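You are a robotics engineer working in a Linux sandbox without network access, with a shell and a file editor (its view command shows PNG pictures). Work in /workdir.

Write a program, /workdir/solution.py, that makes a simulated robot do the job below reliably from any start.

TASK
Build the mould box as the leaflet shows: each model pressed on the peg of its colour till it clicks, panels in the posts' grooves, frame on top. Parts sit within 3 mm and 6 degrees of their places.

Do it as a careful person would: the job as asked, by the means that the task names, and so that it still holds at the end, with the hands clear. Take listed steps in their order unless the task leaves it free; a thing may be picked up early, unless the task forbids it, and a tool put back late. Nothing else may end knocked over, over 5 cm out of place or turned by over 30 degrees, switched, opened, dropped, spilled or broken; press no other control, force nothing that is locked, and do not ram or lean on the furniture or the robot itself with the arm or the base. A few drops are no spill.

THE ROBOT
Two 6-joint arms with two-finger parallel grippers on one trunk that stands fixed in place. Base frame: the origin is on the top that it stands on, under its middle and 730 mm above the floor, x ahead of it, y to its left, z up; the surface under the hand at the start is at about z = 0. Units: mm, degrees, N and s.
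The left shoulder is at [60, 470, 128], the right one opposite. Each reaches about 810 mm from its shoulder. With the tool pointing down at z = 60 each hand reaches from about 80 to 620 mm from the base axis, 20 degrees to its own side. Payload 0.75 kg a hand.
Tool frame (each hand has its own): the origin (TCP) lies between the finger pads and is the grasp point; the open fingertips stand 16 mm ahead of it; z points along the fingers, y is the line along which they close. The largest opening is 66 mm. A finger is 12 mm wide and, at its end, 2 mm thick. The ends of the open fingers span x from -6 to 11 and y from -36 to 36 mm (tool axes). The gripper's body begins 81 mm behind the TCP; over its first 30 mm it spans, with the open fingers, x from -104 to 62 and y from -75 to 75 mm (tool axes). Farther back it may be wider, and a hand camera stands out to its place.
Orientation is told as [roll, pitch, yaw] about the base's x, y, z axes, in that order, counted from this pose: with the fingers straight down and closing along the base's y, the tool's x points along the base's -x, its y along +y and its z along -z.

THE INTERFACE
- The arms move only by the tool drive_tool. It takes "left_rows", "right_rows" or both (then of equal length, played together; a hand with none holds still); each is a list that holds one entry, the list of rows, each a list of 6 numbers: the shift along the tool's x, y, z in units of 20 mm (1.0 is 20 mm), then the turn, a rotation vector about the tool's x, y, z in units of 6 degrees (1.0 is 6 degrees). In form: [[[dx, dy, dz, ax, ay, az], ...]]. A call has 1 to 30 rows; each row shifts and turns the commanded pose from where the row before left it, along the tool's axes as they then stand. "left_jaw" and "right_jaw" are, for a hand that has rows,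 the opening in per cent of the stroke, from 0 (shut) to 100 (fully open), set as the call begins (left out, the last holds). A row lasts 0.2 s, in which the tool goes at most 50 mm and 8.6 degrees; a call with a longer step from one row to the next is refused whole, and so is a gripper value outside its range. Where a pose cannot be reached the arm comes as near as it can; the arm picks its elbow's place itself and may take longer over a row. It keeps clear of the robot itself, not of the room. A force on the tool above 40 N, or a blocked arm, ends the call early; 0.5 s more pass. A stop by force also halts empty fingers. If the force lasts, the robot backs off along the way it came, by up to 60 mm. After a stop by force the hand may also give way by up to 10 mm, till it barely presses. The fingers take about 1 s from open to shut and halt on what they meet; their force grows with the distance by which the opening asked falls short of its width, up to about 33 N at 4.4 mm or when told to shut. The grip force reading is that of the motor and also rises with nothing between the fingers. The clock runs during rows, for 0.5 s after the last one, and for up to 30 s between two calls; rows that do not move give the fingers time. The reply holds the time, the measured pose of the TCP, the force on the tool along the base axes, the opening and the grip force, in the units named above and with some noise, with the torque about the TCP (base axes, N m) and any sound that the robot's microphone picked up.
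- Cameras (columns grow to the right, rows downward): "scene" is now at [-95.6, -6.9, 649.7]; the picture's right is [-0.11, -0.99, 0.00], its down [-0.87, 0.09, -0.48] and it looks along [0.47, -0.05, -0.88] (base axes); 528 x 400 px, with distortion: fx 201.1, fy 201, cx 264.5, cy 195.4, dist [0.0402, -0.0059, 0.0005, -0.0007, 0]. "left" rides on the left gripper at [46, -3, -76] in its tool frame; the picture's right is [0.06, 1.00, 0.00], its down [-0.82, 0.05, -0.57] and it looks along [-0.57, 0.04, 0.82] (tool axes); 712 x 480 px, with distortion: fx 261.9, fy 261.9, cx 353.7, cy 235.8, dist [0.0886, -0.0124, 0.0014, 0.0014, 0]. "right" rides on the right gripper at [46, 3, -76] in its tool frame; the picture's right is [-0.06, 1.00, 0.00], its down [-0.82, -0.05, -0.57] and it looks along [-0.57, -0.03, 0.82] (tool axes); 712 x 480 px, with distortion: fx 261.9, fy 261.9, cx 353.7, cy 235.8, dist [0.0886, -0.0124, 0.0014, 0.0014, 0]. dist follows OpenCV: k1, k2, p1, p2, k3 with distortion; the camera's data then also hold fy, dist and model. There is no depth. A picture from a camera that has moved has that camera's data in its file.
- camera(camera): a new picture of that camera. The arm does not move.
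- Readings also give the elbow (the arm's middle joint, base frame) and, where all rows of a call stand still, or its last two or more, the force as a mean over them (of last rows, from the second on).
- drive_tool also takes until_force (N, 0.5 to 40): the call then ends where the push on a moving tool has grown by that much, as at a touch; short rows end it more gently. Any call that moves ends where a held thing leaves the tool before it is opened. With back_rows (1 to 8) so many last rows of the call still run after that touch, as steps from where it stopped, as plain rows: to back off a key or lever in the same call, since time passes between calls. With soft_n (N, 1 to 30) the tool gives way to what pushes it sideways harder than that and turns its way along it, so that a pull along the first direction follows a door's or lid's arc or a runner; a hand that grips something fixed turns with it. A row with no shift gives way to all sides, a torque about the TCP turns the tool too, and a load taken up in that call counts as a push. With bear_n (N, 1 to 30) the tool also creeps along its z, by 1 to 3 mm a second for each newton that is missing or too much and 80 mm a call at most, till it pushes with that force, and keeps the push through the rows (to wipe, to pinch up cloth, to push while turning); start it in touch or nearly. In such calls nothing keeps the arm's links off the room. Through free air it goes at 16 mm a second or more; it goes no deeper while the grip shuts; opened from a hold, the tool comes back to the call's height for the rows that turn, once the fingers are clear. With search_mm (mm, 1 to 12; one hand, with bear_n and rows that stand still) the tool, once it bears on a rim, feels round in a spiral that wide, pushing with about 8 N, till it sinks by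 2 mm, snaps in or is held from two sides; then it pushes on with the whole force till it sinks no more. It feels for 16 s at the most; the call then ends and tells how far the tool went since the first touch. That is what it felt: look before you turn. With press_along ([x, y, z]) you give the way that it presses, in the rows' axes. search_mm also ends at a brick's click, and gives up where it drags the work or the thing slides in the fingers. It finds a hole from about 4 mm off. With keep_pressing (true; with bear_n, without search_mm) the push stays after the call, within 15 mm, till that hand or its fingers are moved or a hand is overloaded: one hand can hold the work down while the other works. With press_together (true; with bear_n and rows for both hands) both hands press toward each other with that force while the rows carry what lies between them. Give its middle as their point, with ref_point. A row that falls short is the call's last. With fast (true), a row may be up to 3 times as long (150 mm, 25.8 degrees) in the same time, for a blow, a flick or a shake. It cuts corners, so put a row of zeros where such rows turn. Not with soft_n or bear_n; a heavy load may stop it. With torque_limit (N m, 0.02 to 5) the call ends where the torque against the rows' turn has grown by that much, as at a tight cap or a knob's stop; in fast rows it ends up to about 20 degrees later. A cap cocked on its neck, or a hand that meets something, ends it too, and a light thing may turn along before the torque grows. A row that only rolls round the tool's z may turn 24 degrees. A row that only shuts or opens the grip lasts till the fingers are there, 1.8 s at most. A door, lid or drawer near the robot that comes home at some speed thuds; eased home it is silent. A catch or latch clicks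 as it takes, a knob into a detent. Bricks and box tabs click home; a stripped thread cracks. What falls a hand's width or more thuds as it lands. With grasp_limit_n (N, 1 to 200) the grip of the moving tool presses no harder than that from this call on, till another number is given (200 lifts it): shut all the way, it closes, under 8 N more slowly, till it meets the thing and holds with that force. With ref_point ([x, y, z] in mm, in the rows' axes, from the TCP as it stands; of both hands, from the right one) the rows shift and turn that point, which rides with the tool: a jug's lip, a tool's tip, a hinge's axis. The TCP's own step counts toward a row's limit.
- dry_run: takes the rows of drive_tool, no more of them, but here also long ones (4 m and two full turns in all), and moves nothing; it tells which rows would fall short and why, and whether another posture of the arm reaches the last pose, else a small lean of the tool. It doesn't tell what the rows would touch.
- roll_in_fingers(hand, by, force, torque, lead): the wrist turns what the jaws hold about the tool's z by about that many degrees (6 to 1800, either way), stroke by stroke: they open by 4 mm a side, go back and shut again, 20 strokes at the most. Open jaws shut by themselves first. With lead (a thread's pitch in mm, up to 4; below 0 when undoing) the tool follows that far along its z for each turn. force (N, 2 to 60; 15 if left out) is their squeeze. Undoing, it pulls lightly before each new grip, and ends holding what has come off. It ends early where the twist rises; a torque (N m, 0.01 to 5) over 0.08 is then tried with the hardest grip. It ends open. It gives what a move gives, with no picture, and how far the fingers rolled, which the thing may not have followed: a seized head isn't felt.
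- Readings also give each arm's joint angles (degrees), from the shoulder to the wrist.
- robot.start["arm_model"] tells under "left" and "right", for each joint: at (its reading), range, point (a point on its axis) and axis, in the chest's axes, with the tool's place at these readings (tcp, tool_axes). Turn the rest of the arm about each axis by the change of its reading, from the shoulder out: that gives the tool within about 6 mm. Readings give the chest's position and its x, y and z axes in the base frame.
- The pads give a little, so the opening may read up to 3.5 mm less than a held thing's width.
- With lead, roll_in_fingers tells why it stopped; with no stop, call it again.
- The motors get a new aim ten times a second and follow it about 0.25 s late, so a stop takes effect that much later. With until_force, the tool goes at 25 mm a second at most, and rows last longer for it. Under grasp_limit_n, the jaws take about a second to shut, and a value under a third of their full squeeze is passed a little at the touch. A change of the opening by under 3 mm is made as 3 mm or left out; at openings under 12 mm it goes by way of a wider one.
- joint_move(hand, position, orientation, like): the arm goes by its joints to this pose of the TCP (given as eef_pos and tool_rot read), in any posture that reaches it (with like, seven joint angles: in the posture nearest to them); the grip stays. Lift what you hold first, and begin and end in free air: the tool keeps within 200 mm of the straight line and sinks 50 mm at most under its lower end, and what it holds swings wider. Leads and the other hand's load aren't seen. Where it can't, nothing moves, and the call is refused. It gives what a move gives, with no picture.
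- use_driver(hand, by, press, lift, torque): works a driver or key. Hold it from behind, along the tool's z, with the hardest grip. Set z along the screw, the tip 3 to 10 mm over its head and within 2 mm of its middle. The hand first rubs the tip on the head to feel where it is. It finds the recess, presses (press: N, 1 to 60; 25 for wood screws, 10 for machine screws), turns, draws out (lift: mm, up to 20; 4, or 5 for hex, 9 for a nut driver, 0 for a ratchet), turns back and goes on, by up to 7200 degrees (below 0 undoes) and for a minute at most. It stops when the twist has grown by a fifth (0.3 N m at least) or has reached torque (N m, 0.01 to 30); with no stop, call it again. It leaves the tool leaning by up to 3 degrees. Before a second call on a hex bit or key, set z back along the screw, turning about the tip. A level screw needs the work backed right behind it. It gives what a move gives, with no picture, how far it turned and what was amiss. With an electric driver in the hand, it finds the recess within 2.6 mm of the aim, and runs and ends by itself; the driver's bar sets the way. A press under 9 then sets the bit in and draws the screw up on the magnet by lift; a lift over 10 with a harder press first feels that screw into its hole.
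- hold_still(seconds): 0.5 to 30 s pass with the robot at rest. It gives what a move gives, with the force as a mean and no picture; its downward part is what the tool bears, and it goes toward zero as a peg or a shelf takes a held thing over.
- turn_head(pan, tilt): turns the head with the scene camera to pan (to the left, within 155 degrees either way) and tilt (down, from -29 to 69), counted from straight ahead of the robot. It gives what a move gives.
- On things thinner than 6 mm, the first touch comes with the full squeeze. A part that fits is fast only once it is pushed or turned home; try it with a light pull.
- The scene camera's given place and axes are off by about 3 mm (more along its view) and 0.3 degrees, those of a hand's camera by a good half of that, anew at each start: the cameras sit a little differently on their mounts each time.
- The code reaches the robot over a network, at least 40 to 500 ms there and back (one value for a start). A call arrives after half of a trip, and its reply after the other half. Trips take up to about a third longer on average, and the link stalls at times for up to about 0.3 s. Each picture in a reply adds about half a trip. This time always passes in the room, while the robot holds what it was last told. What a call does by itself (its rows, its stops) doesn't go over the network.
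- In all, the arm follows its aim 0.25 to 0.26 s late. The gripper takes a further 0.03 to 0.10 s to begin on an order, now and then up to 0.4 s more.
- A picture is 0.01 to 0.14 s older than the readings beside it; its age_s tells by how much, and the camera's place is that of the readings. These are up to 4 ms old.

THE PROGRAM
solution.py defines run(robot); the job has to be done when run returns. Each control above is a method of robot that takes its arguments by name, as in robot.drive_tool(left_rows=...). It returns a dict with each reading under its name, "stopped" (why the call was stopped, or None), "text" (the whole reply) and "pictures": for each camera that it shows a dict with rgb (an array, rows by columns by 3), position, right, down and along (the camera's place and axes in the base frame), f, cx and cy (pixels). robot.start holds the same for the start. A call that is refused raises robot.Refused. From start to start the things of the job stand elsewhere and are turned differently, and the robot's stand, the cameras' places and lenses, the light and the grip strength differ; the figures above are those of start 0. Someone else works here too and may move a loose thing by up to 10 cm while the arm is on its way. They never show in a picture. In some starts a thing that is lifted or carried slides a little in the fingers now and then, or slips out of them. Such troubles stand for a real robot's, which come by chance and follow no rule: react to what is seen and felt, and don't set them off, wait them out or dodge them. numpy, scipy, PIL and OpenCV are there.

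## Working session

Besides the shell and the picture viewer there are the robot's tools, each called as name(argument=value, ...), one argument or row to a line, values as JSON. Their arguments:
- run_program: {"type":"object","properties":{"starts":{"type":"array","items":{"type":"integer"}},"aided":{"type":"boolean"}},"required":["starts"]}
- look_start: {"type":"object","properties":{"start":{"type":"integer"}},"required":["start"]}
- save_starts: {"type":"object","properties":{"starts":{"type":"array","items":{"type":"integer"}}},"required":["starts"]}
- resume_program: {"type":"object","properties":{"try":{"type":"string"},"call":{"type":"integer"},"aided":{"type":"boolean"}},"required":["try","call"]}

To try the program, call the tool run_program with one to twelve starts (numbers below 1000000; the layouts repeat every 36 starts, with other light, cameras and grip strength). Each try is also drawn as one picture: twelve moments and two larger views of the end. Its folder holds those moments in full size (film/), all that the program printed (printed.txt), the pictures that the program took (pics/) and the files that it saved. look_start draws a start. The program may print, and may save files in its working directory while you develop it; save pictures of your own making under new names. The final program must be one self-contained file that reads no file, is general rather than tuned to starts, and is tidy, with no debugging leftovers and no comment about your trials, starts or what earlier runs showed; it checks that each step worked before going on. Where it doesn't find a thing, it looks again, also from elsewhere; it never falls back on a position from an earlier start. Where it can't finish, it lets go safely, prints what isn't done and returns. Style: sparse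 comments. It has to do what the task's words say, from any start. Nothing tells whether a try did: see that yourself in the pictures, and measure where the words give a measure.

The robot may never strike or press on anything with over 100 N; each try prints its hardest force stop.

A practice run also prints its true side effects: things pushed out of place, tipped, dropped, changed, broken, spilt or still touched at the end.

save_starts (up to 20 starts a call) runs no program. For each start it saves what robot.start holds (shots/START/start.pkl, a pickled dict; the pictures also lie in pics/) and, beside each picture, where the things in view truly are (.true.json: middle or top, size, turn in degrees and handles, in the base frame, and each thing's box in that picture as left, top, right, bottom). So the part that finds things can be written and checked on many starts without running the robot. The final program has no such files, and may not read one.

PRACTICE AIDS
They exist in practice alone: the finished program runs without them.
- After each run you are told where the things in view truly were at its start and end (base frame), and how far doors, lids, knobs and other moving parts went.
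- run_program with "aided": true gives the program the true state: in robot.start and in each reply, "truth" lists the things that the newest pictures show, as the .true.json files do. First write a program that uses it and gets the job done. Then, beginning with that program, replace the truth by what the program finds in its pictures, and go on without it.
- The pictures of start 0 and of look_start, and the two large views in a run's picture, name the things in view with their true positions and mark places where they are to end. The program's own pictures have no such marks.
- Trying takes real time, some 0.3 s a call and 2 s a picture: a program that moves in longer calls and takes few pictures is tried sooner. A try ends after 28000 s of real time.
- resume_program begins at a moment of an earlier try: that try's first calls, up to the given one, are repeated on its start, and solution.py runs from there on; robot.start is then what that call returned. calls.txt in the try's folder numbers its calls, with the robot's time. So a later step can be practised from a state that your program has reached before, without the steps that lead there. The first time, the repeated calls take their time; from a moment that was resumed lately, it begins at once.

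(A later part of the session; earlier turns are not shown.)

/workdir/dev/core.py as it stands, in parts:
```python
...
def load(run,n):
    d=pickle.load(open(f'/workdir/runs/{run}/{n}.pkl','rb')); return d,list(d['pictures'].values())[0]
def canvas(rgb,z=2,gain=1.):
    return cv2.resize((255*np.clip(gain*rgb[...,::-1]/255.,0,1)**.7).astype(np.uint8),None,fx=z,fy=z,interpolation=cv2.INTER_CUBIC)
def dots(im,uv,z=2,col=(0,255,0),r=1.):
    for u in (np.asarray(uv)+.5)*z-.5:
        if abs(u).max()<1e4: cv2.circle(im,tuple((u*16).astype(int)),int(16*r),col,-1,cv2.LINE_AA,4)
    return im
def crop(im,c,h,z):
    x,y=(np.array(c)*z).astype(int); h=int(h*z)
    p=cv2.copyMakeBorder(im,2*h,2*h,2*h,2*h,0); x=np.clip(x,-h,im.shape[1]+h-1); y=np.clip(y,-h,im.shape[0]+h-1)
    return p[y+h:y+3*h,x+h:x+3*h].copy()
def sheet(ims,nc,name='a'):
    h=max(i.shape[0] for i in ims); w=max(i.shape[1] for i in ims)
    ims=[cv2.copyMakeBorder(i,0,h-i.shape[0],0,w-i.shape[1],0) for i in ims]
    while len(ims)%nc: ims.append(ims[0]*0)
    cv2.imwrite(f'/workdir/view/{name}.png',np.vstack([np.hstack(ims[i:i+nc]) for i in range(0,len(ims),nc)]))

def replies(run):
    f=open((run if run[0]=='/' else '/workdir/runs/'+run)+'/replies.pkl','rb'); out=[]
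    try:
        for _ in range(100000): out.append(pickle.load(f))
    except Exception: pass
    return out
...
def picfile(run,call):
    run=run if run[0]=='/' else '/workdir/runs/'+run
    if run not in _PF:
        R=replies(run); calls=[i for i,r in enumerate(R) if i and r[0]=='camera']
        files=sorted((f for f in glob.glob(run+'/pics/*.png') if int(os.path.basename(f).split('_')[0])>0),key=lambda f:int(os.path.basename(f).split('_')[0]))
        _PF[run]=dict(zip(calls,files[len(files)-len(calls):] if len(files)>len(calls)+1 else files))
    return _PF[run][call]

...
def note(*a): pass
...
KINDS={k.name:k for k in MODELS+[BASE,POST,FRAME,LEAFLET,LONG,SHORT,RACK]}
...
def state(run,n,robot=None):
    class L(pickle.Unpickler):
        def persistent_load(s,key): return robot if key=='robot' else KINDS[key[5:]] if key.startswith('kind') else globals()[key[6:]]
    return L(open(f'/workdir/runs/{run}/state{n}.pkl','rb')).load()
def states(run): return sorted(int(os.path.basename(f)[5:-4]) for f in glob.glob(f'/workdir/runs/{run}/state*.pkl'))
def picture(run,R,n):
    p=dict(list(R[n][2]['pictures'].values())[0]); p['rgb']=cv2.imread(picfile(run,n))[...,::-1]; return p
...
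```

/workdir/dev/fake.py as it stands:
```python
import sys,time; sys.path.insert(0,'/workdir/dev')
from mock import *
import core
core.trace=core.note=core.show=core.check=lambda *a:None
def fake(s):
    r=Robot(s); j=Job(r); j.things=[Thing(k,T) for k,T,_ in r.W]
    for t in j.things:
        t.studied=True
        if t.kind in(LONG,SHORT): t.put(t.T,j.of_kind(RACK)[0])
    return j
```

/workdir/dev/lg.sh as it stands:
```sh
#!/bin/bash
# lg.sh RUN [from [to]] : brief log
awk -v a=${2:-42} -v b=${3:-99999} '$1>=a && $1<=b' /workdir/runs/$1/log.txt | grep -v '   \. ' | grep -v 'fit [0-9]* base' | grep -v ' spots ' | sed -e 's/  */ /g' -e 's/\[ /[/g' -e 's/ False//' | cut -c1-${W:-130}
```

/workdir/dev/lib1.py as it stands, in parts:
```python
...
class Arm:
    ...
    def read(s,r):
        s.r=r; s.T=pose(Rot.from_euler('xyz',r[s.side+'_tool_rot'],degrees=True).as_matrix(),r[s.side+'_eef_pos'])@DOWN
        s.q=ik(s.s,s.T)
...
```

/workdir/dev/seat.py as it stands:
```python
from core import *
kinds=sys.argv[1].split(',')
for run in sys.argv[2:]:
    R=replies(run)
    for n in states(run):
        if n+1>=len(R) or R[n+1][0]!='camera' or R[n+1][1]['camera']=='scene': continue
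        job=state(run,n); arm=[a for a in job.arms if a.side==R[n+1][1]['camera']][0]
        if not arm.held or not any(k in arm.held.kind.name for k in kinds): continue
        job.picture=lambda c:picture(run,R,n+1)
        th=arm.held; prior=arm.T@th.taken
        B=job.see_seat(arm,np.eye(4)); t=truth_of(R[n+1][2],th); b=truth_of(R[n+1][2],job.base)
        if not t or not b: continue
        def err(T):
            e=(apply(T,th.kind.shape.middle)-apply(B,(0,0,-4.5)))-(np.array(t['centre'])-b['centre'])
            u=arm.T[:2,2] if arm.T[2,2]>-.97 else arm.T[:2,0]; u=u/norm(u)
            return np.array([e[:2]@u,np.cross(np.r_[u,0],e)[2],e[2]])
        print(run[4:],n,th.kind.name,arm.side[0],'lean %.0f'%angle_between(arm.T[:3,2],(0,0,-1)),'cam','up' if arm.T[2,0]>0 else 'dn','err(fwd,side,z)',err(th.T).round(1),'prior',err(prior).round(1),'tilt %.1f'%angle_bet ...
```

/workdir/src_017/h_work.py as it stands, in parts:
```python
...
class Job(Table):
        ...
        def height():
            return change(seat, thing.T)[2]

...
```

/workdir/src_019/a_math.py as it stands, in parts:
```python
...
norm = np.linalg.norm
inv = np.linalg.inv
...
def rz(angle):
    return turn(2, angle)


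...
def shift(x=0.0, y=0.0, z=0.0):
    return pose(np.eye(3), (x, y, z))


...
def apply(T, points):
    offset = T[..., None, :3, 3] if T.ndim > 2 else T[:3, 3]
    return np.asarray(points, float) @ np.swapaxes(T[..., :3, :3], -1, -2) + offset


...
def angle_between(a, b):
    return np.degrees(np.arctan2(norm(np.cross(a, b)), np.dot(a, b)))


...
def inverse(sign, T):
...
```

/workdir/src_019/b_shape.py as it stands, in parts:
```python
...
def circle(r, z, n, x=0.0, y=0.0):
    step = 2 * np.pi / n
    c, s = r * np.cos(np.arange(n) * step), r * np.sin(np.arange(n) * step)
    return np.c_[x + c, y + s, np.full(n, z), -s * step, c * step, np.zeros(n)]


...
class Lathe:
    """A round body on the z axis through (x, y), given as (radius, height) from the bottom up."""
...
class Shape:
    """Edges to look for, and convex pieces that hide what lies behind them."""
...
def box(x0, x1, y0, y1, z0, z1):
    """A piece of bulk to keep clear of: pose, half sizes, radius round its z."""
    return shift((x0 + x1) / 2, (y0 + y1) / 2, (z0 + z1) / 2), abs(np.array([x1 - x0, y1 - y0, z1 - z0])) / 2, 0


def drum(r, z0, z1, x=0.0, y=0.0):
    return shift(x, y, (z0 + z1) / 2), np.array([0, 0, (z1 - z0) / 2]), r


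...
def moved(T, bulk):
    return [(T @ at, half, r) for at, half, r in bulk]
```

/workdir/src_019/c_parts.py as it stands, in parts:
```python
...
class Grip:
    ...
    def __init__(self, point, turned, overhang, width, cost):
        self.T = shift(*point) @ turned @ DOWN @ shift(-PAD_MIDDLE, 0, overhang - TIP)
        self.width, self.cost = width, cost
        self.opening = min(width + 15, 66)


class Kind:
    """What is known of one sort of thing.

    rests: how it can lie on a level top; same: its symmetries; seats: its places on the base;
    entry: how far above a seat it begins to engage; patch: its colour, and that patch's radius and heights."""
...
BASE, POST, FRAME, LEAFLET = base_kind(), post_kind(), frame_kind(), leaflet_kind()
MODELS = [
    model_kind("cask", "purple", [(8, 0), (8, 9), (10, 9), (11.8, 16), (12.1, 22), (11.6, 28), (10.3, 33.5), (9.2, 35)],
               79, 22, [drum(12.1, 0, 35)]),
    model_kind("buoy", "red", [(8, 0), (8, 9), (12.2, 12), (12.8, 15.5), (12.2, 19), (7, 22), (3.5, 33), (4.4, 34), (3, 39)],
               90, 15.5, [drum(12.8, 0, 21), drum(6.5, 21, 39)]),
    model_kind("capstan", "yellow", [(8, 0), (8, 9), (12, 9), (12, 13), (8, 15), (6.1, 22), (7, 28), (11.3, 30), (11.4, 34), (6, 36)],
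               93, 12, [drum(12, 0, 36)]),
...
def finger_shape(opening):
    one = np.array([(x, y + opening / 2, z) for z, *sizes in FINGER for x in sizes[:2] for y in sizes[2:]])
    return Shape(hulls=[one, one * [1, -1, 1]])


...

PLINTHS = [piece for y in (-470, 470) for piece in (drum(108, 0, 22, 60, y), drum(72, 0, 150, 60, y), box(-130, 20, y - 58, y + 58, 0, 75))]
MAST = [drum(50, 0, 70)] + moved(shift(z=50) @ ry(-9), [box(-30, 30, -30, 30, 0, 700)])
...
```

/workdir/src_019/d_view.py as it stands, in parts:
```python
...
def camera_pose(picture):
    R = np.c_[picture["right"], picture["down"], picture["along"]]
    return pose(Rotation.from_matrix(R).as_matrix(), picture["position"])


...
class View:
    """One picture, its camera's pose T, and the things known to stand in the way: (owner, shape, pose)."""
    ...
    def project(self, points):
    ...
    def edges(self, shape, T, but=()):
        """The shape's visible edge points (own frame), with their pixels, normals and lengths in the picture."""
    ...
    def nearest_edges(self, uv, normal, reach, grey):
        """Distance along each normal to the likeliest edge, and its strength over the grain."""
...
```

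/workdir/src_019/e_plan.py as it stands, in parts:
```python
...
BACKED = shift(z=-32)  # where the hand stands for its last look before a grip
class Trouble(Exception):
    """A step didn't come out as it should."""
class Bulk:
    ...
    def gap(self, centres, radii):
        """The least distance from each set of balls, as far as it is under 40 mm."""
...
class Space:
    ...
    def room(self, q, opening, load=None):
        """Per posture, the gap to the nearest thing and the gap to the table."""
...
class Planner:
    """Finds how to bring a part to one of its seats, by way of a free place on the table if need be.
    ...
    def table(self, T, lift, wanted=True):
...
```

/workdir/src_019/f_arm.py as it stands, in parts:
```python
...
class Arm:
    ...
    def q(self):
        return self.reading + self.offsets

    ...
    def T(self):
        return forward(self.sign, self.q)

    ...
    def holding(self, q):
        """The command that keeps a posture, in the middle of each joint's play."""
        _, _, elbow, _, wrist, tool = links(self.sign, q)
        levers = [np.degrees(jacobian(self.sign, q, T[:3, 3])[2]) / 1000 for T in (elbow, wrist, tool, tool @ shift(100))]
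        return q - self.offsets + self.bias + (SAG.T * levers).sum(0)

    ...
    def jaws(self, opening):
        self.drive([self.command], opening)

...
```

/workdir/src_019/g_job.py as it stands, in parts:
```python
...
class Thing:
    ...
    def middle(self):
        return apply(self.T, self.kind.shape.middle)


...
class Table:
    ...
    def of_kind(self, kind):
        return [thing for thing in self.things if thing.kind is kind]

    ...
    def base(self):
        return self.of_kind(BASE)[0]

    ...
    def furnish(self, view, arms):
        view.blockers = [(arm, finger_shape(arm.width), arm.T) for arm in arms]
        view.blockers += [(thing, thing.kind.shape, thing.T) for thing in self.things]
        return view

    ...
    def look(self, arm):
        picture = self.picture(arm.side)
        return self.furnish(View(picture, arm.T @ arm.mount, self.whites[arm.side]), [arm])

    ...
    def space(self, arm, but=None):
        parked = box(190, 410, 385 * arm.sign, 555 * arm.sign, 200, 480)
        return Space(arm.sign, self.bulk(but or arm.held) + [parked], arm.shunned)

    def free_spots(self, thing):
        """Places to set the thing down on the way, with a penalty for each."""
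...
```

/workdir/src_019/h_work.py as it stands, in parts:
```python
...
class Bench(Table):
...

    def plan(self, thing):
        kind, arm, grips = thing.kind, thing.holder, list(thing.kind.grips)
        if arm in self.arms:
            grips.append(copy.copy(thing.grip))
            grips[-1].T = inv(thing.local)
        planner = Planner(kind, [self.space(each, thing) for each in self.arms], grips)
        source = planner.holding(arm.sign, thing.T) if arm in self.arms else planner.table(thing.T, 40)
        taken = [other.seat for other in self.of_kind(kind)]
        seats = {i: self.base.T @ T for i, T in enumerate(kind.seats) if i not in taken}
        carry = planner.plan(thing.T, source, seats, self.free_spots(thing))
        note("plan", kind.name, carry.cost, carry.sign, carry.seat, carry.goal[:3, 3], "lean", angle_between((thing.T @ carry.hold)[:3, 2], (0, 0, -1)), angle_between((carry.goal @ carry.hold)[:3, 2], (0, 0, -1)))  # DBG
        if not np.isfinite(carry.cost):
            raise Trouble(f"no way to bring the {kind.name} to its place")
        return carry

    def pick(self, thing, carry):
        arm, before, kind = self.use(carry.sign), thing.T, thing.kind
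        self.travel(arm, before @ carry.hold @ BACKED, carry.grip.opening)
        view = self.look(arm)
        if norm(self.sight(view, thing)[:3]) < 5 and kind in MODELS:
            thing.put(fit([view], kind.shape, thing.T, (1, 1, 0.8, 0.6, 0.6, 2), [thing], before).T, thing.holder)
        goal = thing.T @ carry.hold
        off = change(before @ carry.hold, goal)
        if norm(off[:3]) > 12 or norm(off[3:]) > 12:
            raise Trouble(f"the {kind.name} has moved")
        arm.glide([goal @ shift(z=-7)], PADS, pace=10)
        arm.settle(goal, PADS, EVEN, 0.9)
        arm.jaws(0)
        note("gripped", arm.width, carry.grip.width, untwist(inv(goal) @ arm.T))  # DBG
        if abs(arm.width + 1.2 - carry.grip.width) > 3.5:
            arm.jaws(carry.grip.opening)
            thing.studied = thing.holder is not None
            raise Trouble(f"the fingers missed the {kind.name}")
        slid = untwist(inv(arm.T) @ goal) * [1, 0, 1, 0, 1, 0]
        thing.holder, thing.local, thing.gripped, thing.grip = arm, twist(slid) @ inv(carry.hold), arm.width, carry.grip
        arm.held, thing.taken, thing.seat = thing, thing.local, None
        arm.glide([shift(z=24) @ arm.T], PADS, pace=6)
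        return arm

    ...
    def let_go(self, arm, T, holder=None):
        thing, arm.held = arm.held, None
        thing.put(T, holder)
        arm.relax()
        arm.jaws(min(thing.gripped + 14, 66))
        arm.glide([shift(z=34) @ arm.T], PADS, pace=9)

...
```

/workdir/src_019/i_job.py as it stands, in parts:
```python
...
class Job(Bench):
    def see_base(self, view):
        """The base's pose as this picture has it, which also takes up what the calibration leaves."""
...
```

View /workdir/view/a.png

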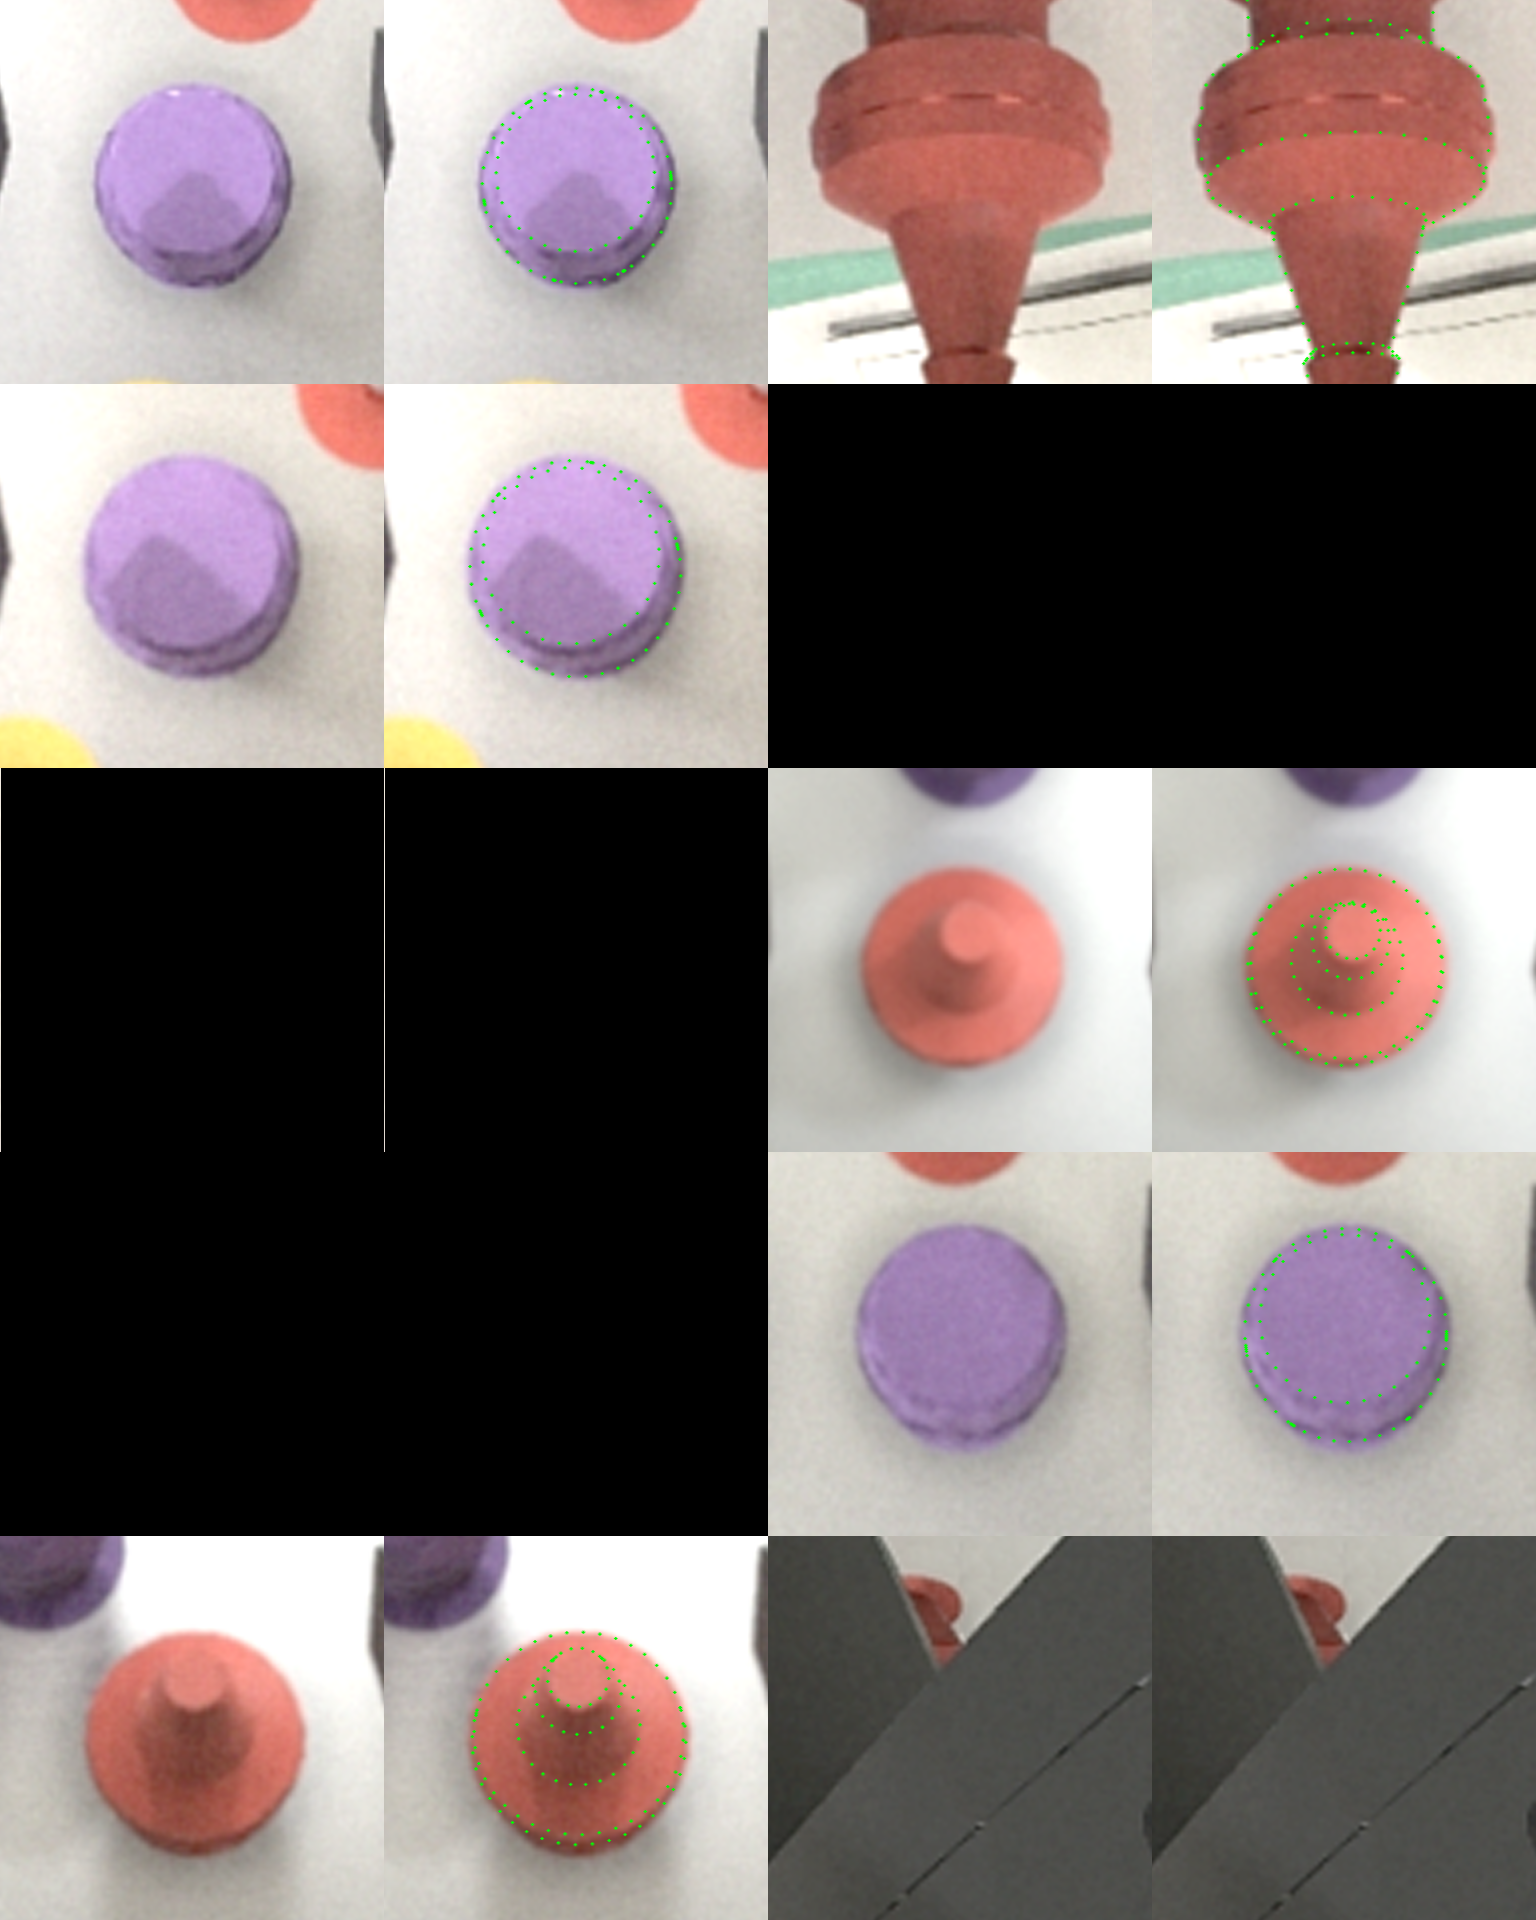

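```bash
cd /workdir && W=260 dev/lg.sh 019_start3 0 60 | grep -vE "calibration|fit [0-9]+ (frame|slotted)" | head; cat dev/plans.py; cat dev/plantest.py | head -40
```

```text
 6 10.9 fit 1 leaflet 0.62 1059 [531.3 -5.84 0.54]
 6 10.9 world leaflet[601. -3. 137.]3:-1 base[328. -17. 8.]-15:2 slotted block[357. 204. 11.]-72:-1 short panel[306. 188. 34.]-72:4 short panel[340. 199. 34.]-72:5 long panel[375. 209. 34.]-72:4 long panel[409. 220. 34.]-72:4 frame[413. -267. 5.]-105:6 cask[16
 43 143.2 == cask
 46 154.5 fit 19 cask 0.72 247 [144.78 -363.19 8.38]
 46 154.5 plan cask inf 1 0 [327.48 -18.26 16.19] lean 78.97 0.00
 46 154.5 !! TROUBLE Trouble no way to bring the cask to its place
 46 154.5 == cask
 46 154.5 plan cask inf 1 0 [327.48 -18.26 16.19] lean 78.97 0.00
 46 154.5 !! TROUBLE Trouble no way to bring the cask to its place
 46 154.5 == cask
from fake import *
for s in map(int,sys.argv[1:]):
    j=fake(s); t0=time.time(); txt=[]
    for kind in MODELS+[POST,LONG,SHORT,FRAME]:
        for t in sorted(j.of_kind(kind),key=lambda t:-abs(t.middle[1])):
            hops=[]
            for hop in range(4):
                try: c=j.plan(t)
                except Trouble: hops.append('FAIL'); t.seat=[i for i in range(4) if i not in[u.seat for u in j.of_kind(kind)]][0]; t.put(j.base.T@kind.seats[t.seat],j.base); break
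                hops.append(('R' if c.sign>0 else 'L')+f'{c.cost:.1f}'); t.put(c.goal); t.seat=c.seat
                if c.seat is not None: break
            txt.append(kind.name[:4]+':'+'>'.join(hops))
    print(s,' '.join(txt),f'{time.time()-t0:.0f}s',flush=True)
import sys,time
from scn import *
def world(s):
    d,t=start(s); W=[]
    K={'mould base':BASE,'corner post':POST,'tie frame':FRAME,'long side panel':LONG,'short side panel':SHORT,'slotted block':RACK,'mould box leaflet':LEAFLET,**{'model '+k.name:k for k in MODELS}}
    for x in t:
        k=K.get(x['name'])
        if k is None: continue
        T=shift(*x['centre'][:2])@rz(x['yaw'])
        if k is LEAFLET: T=T@rz(90)@shift(-96)
        else: T=T@k.rests[0]
        if k in(LONG,SHORT): T=shift(z=8)@T
        W.append([k,T,None])
    return W
def bulk(W,but): return MAST+SURROUNDINGS+[p for w in W if w is not but for p in moved(w[1],w[0].bulk)]
def spots(kind,W,but,T):
    B=Bulk(bulk(W,but)+PLINTHS); out=[]
    rests=[np.eye(4)]
    cells=np.array([(x,y,20.) for x in range(110,460,45) for y in range(-260,270,45)])
    r=np.hypot(*kind.shape.high[:2])
    g=B.gap(cells[:,None],np.array([r+0.]))
    for c,gg in zip(cells,g):
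        if gg<25: continue
        for R in ([rz(a)@kind.rests[0] for a in range(0,360,45)]+[np.eye(4)] if kind in MODELS else [rz(a) for a in range(0,360//min(len(kind.same),2),45)]):
            out.append((norm(c[:2]-(T[:2,3]+[300,-30])/2)/300+(40-gg)/30+np.random.rand()*.3,shift(*c[:2])@R))
    return sorted(out,key=lambda e:e[0])[:120]
if __name__=='__main__':
  for s in map(int,sys.argv[1:]):
    W=world(s); base=[w for w in W if w[0] is BASE][0]; t0=time.time(); txt=[]
    for kind in MODELS+[POST,LONG,SHORT,FRAME]:
        for w in sorted([w for w in W if w[0] is kind],key=lambda w:-abs(w[1][1,3])):
            hops=[]
            for hop in range(4):
                sp=[Space(sg,bulk(W,w)) for sg in(1,-1)]
                seats={i:base[1]@S for i,S in enumerate(kind.seats) if not any(v[0] is kind and v[2]==i for v in W)}
                c=Planner(kind,sp,40).plan(w[1],seats,spots(kind,W,w,w[1]))
                if not np.isfinite(c.cost): hops.append('FAIL'); w[1]=list(seats.values())[0]; w[2]=list(seats)[0]; break
                hops.append(('R' if c.sign>0 else 'L')+f'{c.cost:.1f}'); w[1]=c.goal; w[2]=c.seat
                if c.seat is not None: break
            txt.append(kind.name[:4]+':'+'>'.join(hops))
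```

```bash
cd /workdir/dev && cat > why.py <<'EOF'
from core import *
def why(job,th):
    kind=th.kind
    for arm in job.arms:
        sp=job.space(arm,th); P=Planner(kind,[sp],kind.grips); T=(th.T@P.holds).reshape(-1,4,4); op=kind.grips[0].opening
        ok=(T[:,2,2]<-.45)&(abs(T[:,2,1])<.3); idx=np.flatnonzero(ok); T=T[ok]
        ways=[shift(z=h)@T for h in np.linspace(0,40,4)]+[T@BACKED]; q=inverse(sp.sign,np.stack(ways,1))
        spare=sp.spare(q).min(1); gap,height=(v.reshape(-1,5).min(1) for v in sp.room(q.reshape(-1,6),op))
        for i in np.argsort(-np.minimum(spare,np.minimum(gap,height+10)))[:7]:
            print(arm.side,'grip',idx[i]//len(kind.same),'lean %.0f roll %.0f'%(angle_between(T[i,:3,2],(0,0,-1)),np.degrees(np.arcsin(T[i,2,1]))),'spare %.0f gap %.0f h %.1f'%(spare[i],gap[i],height[i]),q[i,0].round(),q[i,4].round())
if __name__=='__main__':
    job=state(sys.argv[1],int(sys.argv[2])); th=job.of_kind(KINDS[sys.argv[3]])[0]; print(th.T); why(job,th)
    print([ (t.kind.name,t.middle.round()) for t in job.things if norm(t.middle-th.middle)<250])
EOF
python3 why.py 019_start3 46 cask; cat fake.py
```

```text
[[   0.12    0.84    0.53  144.78]
 [  -0.15    0.54   -0.83 -363.19]
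 [  -0.98    0.02    0.19    8.38]
 [   0.      0.      0.      1.  ]]
right grip 18 lean 57 roll -14 spare 16 gap 0 h 0.9 [ 82.  15. 142. -25.  78. 152.] [ 85.  14. 136. -22.  85. 151.]
right grip 16 lean 34 roll -14 spare 24 gap -0 h 0.4 [ 68.  -3. 148. -18.  67. 136.] [ 71.  -6. 143. -16.  74. 135.]
right grip 15 lean 34 roll 14 spare 25 gap -0 h 0.3 [ 69.  -2. 147. -17.  66. -43.] [ 71.  -5. 143. -15.  74. -44.]
right grip 18 lean 56 roll 1 spare -1 gap -4 h 5.0 [ 90.  12. 146. -29.  75. 169.] [ 93.  10. 141. -25.  81. 167.]
right grip 11 lean 14 roll 14 spare 19 gap -5 h 1.1 [ 36. -17. 153.   6.  57. -88.] [ 35. -21. 149.   5.  66. -87.]
right grip 12 lean 14 roll -14 spare 19 gap -5 h 1.1 [ 34. -17. 153.   5.  57.  91.] [ 33. -21. 149.   5.  66.  91.]
right grip 4 lean 43 roll -14 spare 20 gap -5 h 0.4 [ -3.  -1. 152.  29.  66.  41.] [ -7.  -4. 148.  25.  74.  42.]
left grip 11 lean 14 roll 14 spare -15 gap -12 h -24.1 [  80.   73.   11.   14.   94. -159.] [  80.   71.   11.   14.   97. -159.]
left grip 11 lean 4 roll -1 spare -15 gap -8 h -23.0 [  83.   73.   11.    1.  100. -153.] [  83.   71.   11.    1.  102. -153.]
left grip 7 lean 31 roll -16 spare -15 gap -12 h -24.5 [  84.   75.   11.    1.  124. -147.] [  83.   73.   11.    1.  126. -147.]
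left grip 16 lean 35 roll 16 spare -15 gap -12 h -13.9 [ 90.  75.  11. -31.  77.  34.] [ 92.  73.  11. -31.  79.  34.]
left grip 15 lean 31 roll -1 spare -15 gap 3 h -8.2 [  87.   74.   11.  -17.   69. -147.] [  88.   72.   11.  -17.   71. -147.]
left grip 15 lean 34 roll 14 spare -15 gap 3 h -10.0 [  84.   74.   11.   -2.   60. -152.] [  84.   72.   11.   -2.   63. -152.]
left grip 16 lean 31 roll 1 spare -15 gap 5 h -8.9 [ 87.  74.  11. -17.  69.  32.] [ 88.  72.  11. -17.  71.  32.]
[('cask', array([ 154., -378.,   12.])), ('buoy', array([ 130., -188.,   13.])), ('capstan', array([ 286., -278.,   12.]))]
import sys,time; sys.path.insert(0,'/workdir/dev')
from mock import *
import core
core.trace=core.note=core.show=core.check=lambda *a:None
def fake(s):
    r=Robot(s); j=Job(r); j.things=[Thing(k,T) for k,T,_ in r.W]
    for t in j.things:
        t.studied=True
        if t.kind in(LONG,SHORT): t.put(t.T,j.of_kind(RACK)[0])
    return j
```

```bash
cd /workdir/dev && cat > t1.py <<'EOF'
from core import *
run,n='019_start3',46
R=replies(run); job=state(run,n); arm=job.arms[0]; job.picture=lambda c:picture(run,R,n); v=job.look(arm)
im=canvas(picture(run,R,n)['rgb'],1,2.0)
for r,z in((108,0),(108,22),(72,22),(72,150)):
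    P=circle(r,z,90,60,-470)[:,:3]; P=P[(P-v.T[:3,3])@v.T[:3,2]>20]; dots(im,v.project(P),1,r=1)
print(arm.T.round(2))
p=dict(R[0]['pictures']['scene']); rgb=cv2.imread(picfile(run,6))[...,::-1]; p=picture(run,R,6); s=View(p,camera_pose(p),job.whites['scene'])
im2=canvas(rgb,4,2.0)
for r,z in((108,0),(108,22),(72,22),(72,150)): dots(im2,s.project(circle(r,z,90,60,-470)[:,:3]),4,r=1)
sheet([im,crop(im2,s.project(np.array([60,-470,40.])),60,4)],2)
EOF
python3 t1.py
```

```text
[[  -0.98    0.02   -0.22  189.36]
 [  -0.03    0.98    0.22 -404.84]
 [   0.22    0.22   -0.95  106.68]
 [   0.      0.      0.      1.  ]]
```

View /workdir/view/a.png

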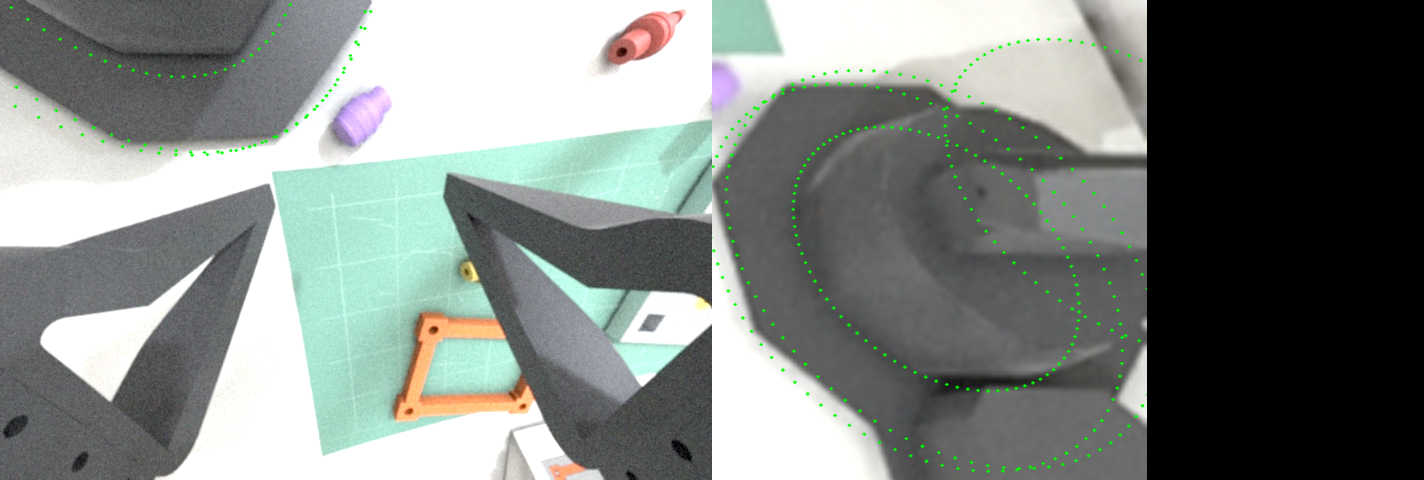

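```bash
cd /workdir/dev && cat > t1.py <<'EOF'
from core import *
run,n='019_start3',46
R=replies(run); job=state(run,n); arm=job.arms[0]; job.picture=lambda c:picture(run,R,n); v=job.look(arm)
def back(v,uv,z):
    return least_squares(lambda p:v.project(np.r_[p,z])-uv,[100,-400]).x-[60,-470]
p=picture(run,R,6); s=View(p,camera_pose(p),job.whites['scene']); c=s.project(np.array([60,-470,40.]))
for z in (0,10,20):
    print(z,[back(v,u,z) for u in((110,138),(278,138),(370,3))],'tower',[back(v,u,z) for u in((120,52),(240,55))])
    print('  scene',[back(s,c+(np.array(u)-[712+240,240])/4,z) for u in((785,87),(925,87),(714,183),(757,330),(877,425))])
EOF
python3 t1.py
```

```text
0 [array([ 97.21, -51.94]), array([102.72,  37.8 ]), array([ 36.99, 103.44])] tower [array([ 57.69, -31.36]), array([58.85, 25.99])]
  scene [array([103.82,  33.47]), array([104.44, -52.15]), array([42.17, 95.23]), array([-41.12,  96.18]), array([-88.31,  48.25])]
10 [array([ 97.37, -46.69]), array([102.58,  38.35]), array([ 40.29, 100.56])] tower [array([ 59.91, -27.19]), array([61.01, 27.16])]
  scene [array([99.87, 40.17]), array([100.49, -44.14]), array([ 39.17, 100.98]), array([-42.84, 101.92]), array([-89.31,  54.72])]
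20 [array([ 97.52, -41.44]), array([102.45,  38.9 ]), array([43.59, 97.68])] tower [array([ 62.13, -23.02]), array([63.17, 28.33])]
  scene [array([95.93, 46.86]), array([ 96.53, -36.13]), array([ 36.17, 106.73]), array([-44.56, 107.65]), array([-90.3 ,  61.19])]
```

```bash
cd /workdir/dev && cat > prof.py <<'EOF'
from core import *
# views of seated models with exactly known poses
V=[]
for run in sys.argv[1:]:
    R=replies(run); last=-9
    for n in states(run):
        if n+1>=len(R) or R[n+1][0]!='camera' or R[n+1][1]['camera']=='scene': continue
        job=state(run,n); arm=[a for a in job.arms if a.side==R[n+1][1]['camera']][0]
        if not arm.held or n-last<12: continue
        last=n
        job.picture=lambda c:picture(run,R,n+1)
        v=job.look(arm); B=job.see_base(v); job.furnish(v,[arm])
        for th in job.things:
            if th.kind in MODELS and th.seat is not None:
                T=B@th.kind.seats[0]; e=v.edges(th.kind.shape,T,[th])
                if e[3].sum()>150:
                    bl=[(o is th,s,X) for o,s,X in v.blockers]
                    V.append((th.kind.name,picture(run,R,n+1),v.T,job.whites[arm.side],T,[(getattr(getattr(o,'kind',None),'name',None),getattr(o,'width',0),X) for o,s,X in v.blockers if o is not th]))
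pickle.dump(V,open('prof.pkl','wb')); print(len(V))
ims=[]
for name in ('cask','buoy','capstan'):
    L=[]
    for k,p,C,w,T,bl in V:
        if k!=name: continue
        v=View(p,C,w); v.blockers=[(0,KINDS[o].shape if o else finger_shape(wd),X) for o,wd,X in bl]
        e=v.edges(KINDS[k].shape,T); d=C[:3,3]-T[:3,3]
        L.append((e[3].sum()*np.hypot(*d[:2])/norm(d),v,p,T,e[1]))
    L.sort(key=lambda e:-e[0]); print(name,len(L))
    for _,v,p,T,uv in L[:2]:
        c=v.project(apply(T,(0,0,18))); ims+=[crop(canvas(p['rgb'],3,1.5),c,48,3),crop(dots(canvas(p['rgb'],3,1.5),uv,3),c,48,3)]
sheet(ims,4)
EOF
timeout 500 python3 prof.py 019_start{0,1,2,4}
```

```text
88
cask 35
buoy 29
capstan 24
```

View /workdir/view/a.png

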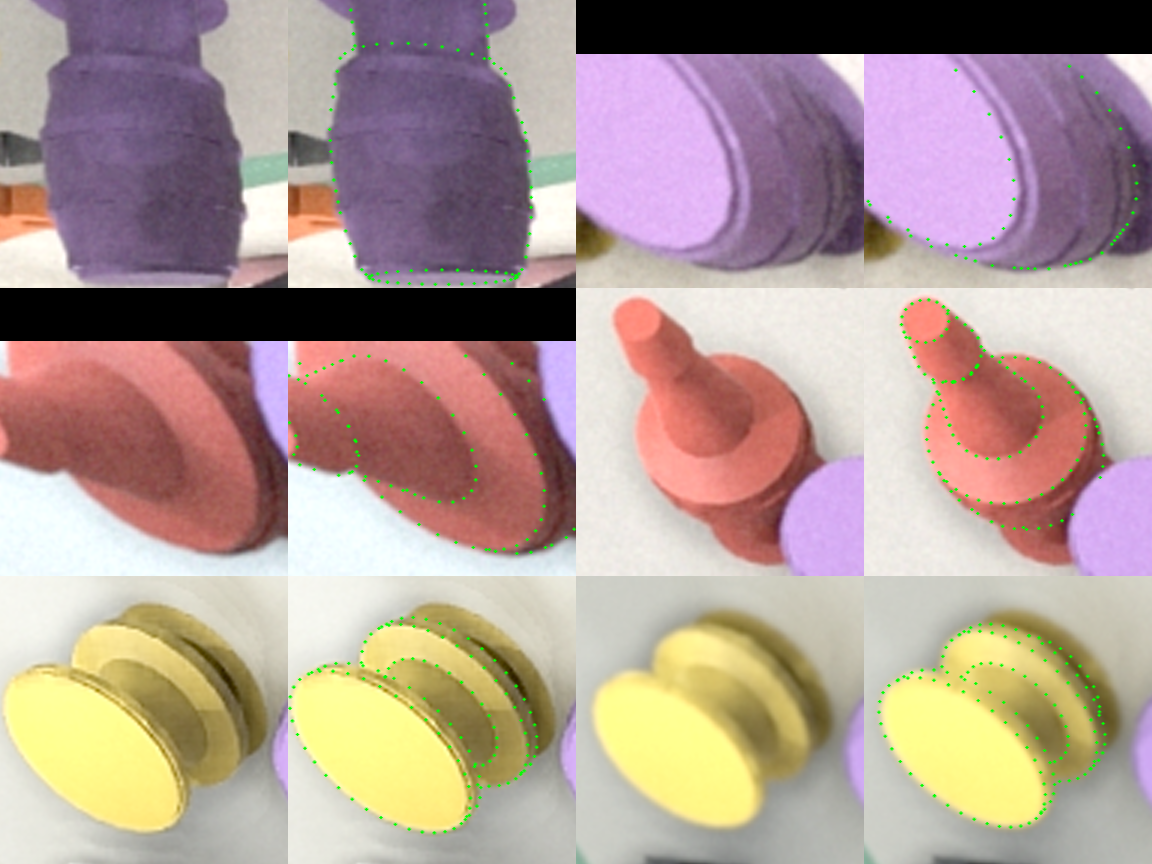

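```bash
cd /workdir/dev && cat > prof2.py <<'EOF'
from core import *
V=pickle.load(open('prof.pkl','rb'))
START={'cask':[(8,0),(8,9),(9.2,9),(10.6,11.5),(12.2,18),(12.3,27),(10.6,33.5),(9.6,35)],
'buoy':[(8,0),(8,9),(12.2,12),(12.8,15.5),(12.2,19),(7,22),(3.5,33),(4.4,34),(3,39)],
'capstan':[(8,0),(8,9),(12,9),(12,13),(8,15),(6.1,22),(7,28),(11.3,32),(11.3,35.5)]}
for name in sys.argv[1:]:
    L=[]
    for k,p,C,w,T,bl in V:
        if k==name:
            v=View(p,C,w); v.blockers=[(0,KINDS[o].shape if o else finger_shape(wd),X) for o,wd,X in bl]
            v.blockers=[b for b in v.blockers if b[1] is not BASE.shape and (norm(b[2][:3,3]-T[:3,3])<130)]; L.append((v,T))
    L=L[:22]
    def score(P):
        s=Shape(lathes=[Lathe(P)],grey=.4); a=b=0
        for v,T in L:
            pts,uv,n,l=v.edges(s,T)
            if len(pts)<5: continue
            m,st=v.nearest_edges(uv,n,2.5,.4); a+=(np.clip(st/3,0,1)*np.exp(-(m/.9)**2))@l; b+=l.sum()
        return a/b
    P=np.array(START[name],float); best=score(P); print(name,'old',score(KINDS[name].shape.lathes[0].profile),'start',best)
    for step in (.4,.2):
        for i in range(2,len(P)):
            for j in (0,1):
                for sg in (1,-1):
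                    for _ in range(3):
                        Q=P.copy(); Q[i,j]+=sg*step*(1+j)
                        if (np.diff(Q[:,1])<0).any() or abs(Q[i]-START[name][i]).max()>2: break
                        s=score(Q)
                        if s<=best+5e-4: break
                        P,best=Q,s
        print(round(best,3),P.round(1).tolist(),flush=True)
EOF
(timeout 550 python3 prof2.py cask capstan > /tmp/p1.txt &  timeout 550 python3 prof2.py buoy > /tmp/p2.txt; wait); cat /tmp/p1.txt /tmp/p2.txt
```

```text
cask old 0.37653853541698534 start 0.49117891212985604
0.549 [[8.0, 0.0], [8.0, 9.0], [9.2, 9.0], [11.0, 11.5], [12.2, 18.0], [12.3, 26.2], [11.0, 33.5], [9.2, 35.0]]
0.554 [[8.0, 0.0], [8.0, 9.0], [9.2, 9.0], [11.2, 11.5], [12.2, 18.0], [12.3, 26.2], [11.0, 33.5], [9.2, 35.0]]
capstan old 0.5186536638492443 start 0.45993541839030794
0.563 [[8.0, 0.0], [8.0, 9.0], [12.0, 9.0], [12.0, 13.0], [8.0, 15.0], [6.1, 22.8], [7.0, 28.0], [11.3, 30.4], [10.9, 33.9]]
0.592 [[8.0, 0.0], [8.0, 9.0], [12.0, 9.0], [12.0, 13.0], [8.0, 15.0], [6.1, 22.8], [7.0, 28.0], [11.3, 30.4], [11.1, 33.9]]
buoy old 0.42461719050568303 start 0.42461719050568303
0.581 [[8.0, 0.0], [8.0, 9.0], [12.6, 12.0], [13.2, 16.3], [12.6, 19.0], [7.4, 22.0], [3.1, 33.0], [4.4, 34.0], [3.0, 39.0]]
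0.586 [[8.0, 0.0], [8.0, 9.0], [12.6, 12.4], [13.2, 16.3], [12.6, 19.0], [7.4, 22.0], [3.1, 33.0], [4.4, 34.0], [3.0, 39.0]]
```

```bash
cd /workdir && python3 - <<'EOF'
def sub(f,a,b):
    s=open(f).read(); assert s.count(a)==1,(f,a,s.count(a)); open(f,'w').write(s.replace(a,b))
c='src/c_parts.py'
sub(c,"[(8, 0), (8, 9), (10, 9), (11.8, 16), (12.1, 22), (11.6, 28), (10.3, 33.5), (9.2, 35)]","[(8, 0), (8, 9), (9.2, 9), (11.1, 11.5), (12.2, 18), (12.3, 26.2), (11, 33.5), (9.2, 35)]")
sub(c,"[(8, 0), (8, 9), (12.2, 12), (12.8, 15.5), (12.2, 19), (7, 22), (3.5, 33), (4.4, 34), (3, 39)]","[(8, 0), (8, 9), (12.5, 12.2), (13.1, 16), (12.5, 19), (7.4, 22), (3.2, 33), (4.4, 34), (3, 39)]")
sub(c,"(6.1, 22), (7, 28), (11.3, 30), (11.4, 34), (6, 36)]","(6.1, 22.8), (7, 28), (11.3, 30.4), (11.1, 34), (6, 35.5)]")
sub(c,"PLINTHS = [piece for y in (-470, 470) for piece in (drum(108, 0, 22, 60, y), drum(72, 0, 150, 60, y), box(-130, 20, y - 58, y + 58, 0, 75))]",
"""PLINTH = [drum(68, 0, 150), box(-190, -40, -58, 58, 0, 75)] + [(rz(a) @ shift(z=10), np.array([102, 42, 10]), 0) for a in (0, 45, 90, 135)]
PLINTHS = moved(shift(60, -470), PLINTH) + moved(shift(60, 470), PLINTH)""")
sub(c,"""        self.opening = min(width + 15, 66)
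""","""        self.opening = min(width + 15, 66)

    def altered(self, **changes):
        other = copy.copy(self)
        vars(other).update(changes)
        return other
""")
h='src/h_work.py'
s=open(h).read(); i=s.index("    def plan(self, thing):"); j=s.index("    def pick(")
s=s[:i]+'''    def plan(self, thing):
        kind, arm, spots = thing.kind, thing.holder, self.free_spots(thing)
        seats = {i: self.base.T @ T for i, T in enumerate(kind.seats) if all(other.seat != i for other in self.of_kind(kind))}
        present = [thing.grip.altered(T=inv(thing.local))] if arm in self.arms else []
        for grips in (kind.grips, [grip.altered(opening=grip.width + 7) for grip in kind.grips]):
            planner = Planner(kind, [self.space(each, thing) for each in self.arms], grips + present)
            source = planner.holding(arm.sign, thing.T) if present else planner.table(thing.T, 40)
            carry = planner.plan(thing.T, source, seats, spots)
            note("plan", kind.name, carry.cost, carry.sign, carry.seat, carry.goal[:3, 3], "lean", angle_between((thing.T @ carry.hold)[:3, 2], (0, 0, -1)), angle_between((carry.goal @ carry.hold)[:3, 2], (0, 0, -1)))  # DBG
            if np.isfinite(carry.cost):
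                return carry
        raise Trouble(f"no way to bring the {kind.name} to its place")

'''+s[j:]
open(h,'w').write(s)
sub(h,"arm.jaws(min(thing.gripped + 14, 66))","arm.jaws(thing.grip.opening)")
EOF
cd dev; (timeout 500 python3 plans.py 3 29 35 > /tmp/p1.txt 2>&1 & timeout 500 python3 seat.py cask,buoy,capstan 019_start{0,1,2,4,5} 2>&1 | head -22; wait); cat /tmp/p1.txt
```

```text
start0 59 cask r lean 39 cam up err(fwd,side,z) [-0.  -1.2  0.6] prior [ 0.4 -1.   1.5] tilt 1.0 2
start0 84 buoy r lean 60 cam dn err(fwd,side,z) [-0.5 -0.3  0.6] prior [-1.2 -0.2  0.4] tilt 0.1 0
start0 109 capstan r lean 45 cam up err(fwd,side,z) [ 0.7 -1.  -0.5] prior [ 0.7 -1.2 -0.9] tilt 0.6 1
start1 55 cask r lean 38 cam up err(fwd,side,z) [-0.1  0.3  0.5] prior [-0.5  0.3  2.2] tilt 0.7 0
start1 105 buoy l lean 38 cam up err(fwd,side,z) [-1.2  0.6  1.2] prior [-3.6  1.1  3.8] tilt 15.5 1
start1 143 capstan r lean 45 cam up err(fwd,side,z) [ 0.5 -1.1  0.5] prior [ 0.7 -1.2 -0.1] tilt 0.6 0
start2 55 cask r lean 45 cam dn err(fwd,side,z) [ 0.1 -0.3  0.6] prior [-0.3 -0.3  0.9] tilt 0.8 1
start2 62 cask r lean 46 cam dn err(fwd,side,z) [0.4 0.3 0.8] prior [0.  0.3 1.2] tilt 1.0 1
start2 69 cask r lean 47 cam dn err(fwd,side,z) [ 0.3 -0.1  0.8] prior [-0.  -0.1  1.1] tilt 2.8 1
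start2 91 buoy r lean 45 cam up err(fwd,side,z) [0.4 0.3 0.7] prior [-0.2  0.5  1.8] tilt 0.5 1
start2 95 buoy r lean 46 cam up err(fwd,side,z) [0.1 0.1 1.2] prior [-0.7  0.2  2.1] tilt 3.7 4
start2 102 buoy r lean 50 cam up err(fwd,side,z) [0.2 0.3 0.5] prior [-0.5  0.2  1.2] tilt 3.5 5
start2 154 capstan r lean 45 cam up err(fwd,side,z) [-0.6 -0.3  0.1] prior [-0.4 -0.1 -0.4] tilt 0.2 0
start2 158 capstan r lean 43 cam up err(fwd,side,z) [-0.6 -0.5 -0.2] prior [-0.4 -0.4 -0.9] tilt 0.6 1
start4 54 cask r lean 38 cam up err(fwd,side,z) [ 1.1  0.3 -0.2] prior [1.1 0.3 1.2] tilt 0.2 0
start4 81 buoy r lean 45 cam up err(fwd,side,z) [ 0.2 -0.1  0.8] prior [-0.  -0.2  1.1] tilt 0.4 1
start4 123 capstan r lean 45 cam up err(fwd,side,z) [ 1.  -0.   0.2] prior [ 1.2 -0.1 -1.4] tilt 0.6 1
start5 68 cask r lean 45 cam up err(fwd,side,z) [-0.5  0.4  1. ] prior [-0.8  0.3  2.2] tilt 0.7 0
start5 111 buoy r lean 45 cam up err(fwd,side,z) [-0.9  1.   1. ] prior [-1.   0.8  1.6] tilt 0.3 0
start5 116 buoy r lean 46 cam up err(fwd,side,z) [-0.1  0.   0.6] prior [-1.2 -0.3  1.4] tilt 13.1 13
start5 120 buoy r lean 60 cam up err(fwd,side,z) [-0.1  0.4  0.7] prior [-1.   0.4  1.2] tilt 3.2 3
start5 148 buoy r lean 45 cam up err(fwd,side,z) [-0.6  1.   0.9] prior [-0.9  0.8  1.9] tilt 1.0 1
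3 cask:R2.1 buoy:R6.4>R2.1 caps:R3.2 post:L0.0 post:L0.0 post:L0.3 post:R0.0 long:L0.0 long:L0.6 shor:L0.1 shor:L2.1 fram:R0.0 10s
29 cask:FAIL buoy:R2.2 caps:L11.1>L3.3 post:L0.0 post:R0.0 post:R0.0 post:R0.2 long:L0.4 long:L0.4 shor:L0.1 shor:R2.5 fram:R0.0 16s
35 cask:R1.2 buoy:R10.9>R2.2 caps:R5.5 post:L0.0 post:L0.0 post:R1.3 post:R1.3 long:L0.4 long:L0.4 shor:L0.1 shor:L5.1>R0.9 fram:R0.0 12s
```

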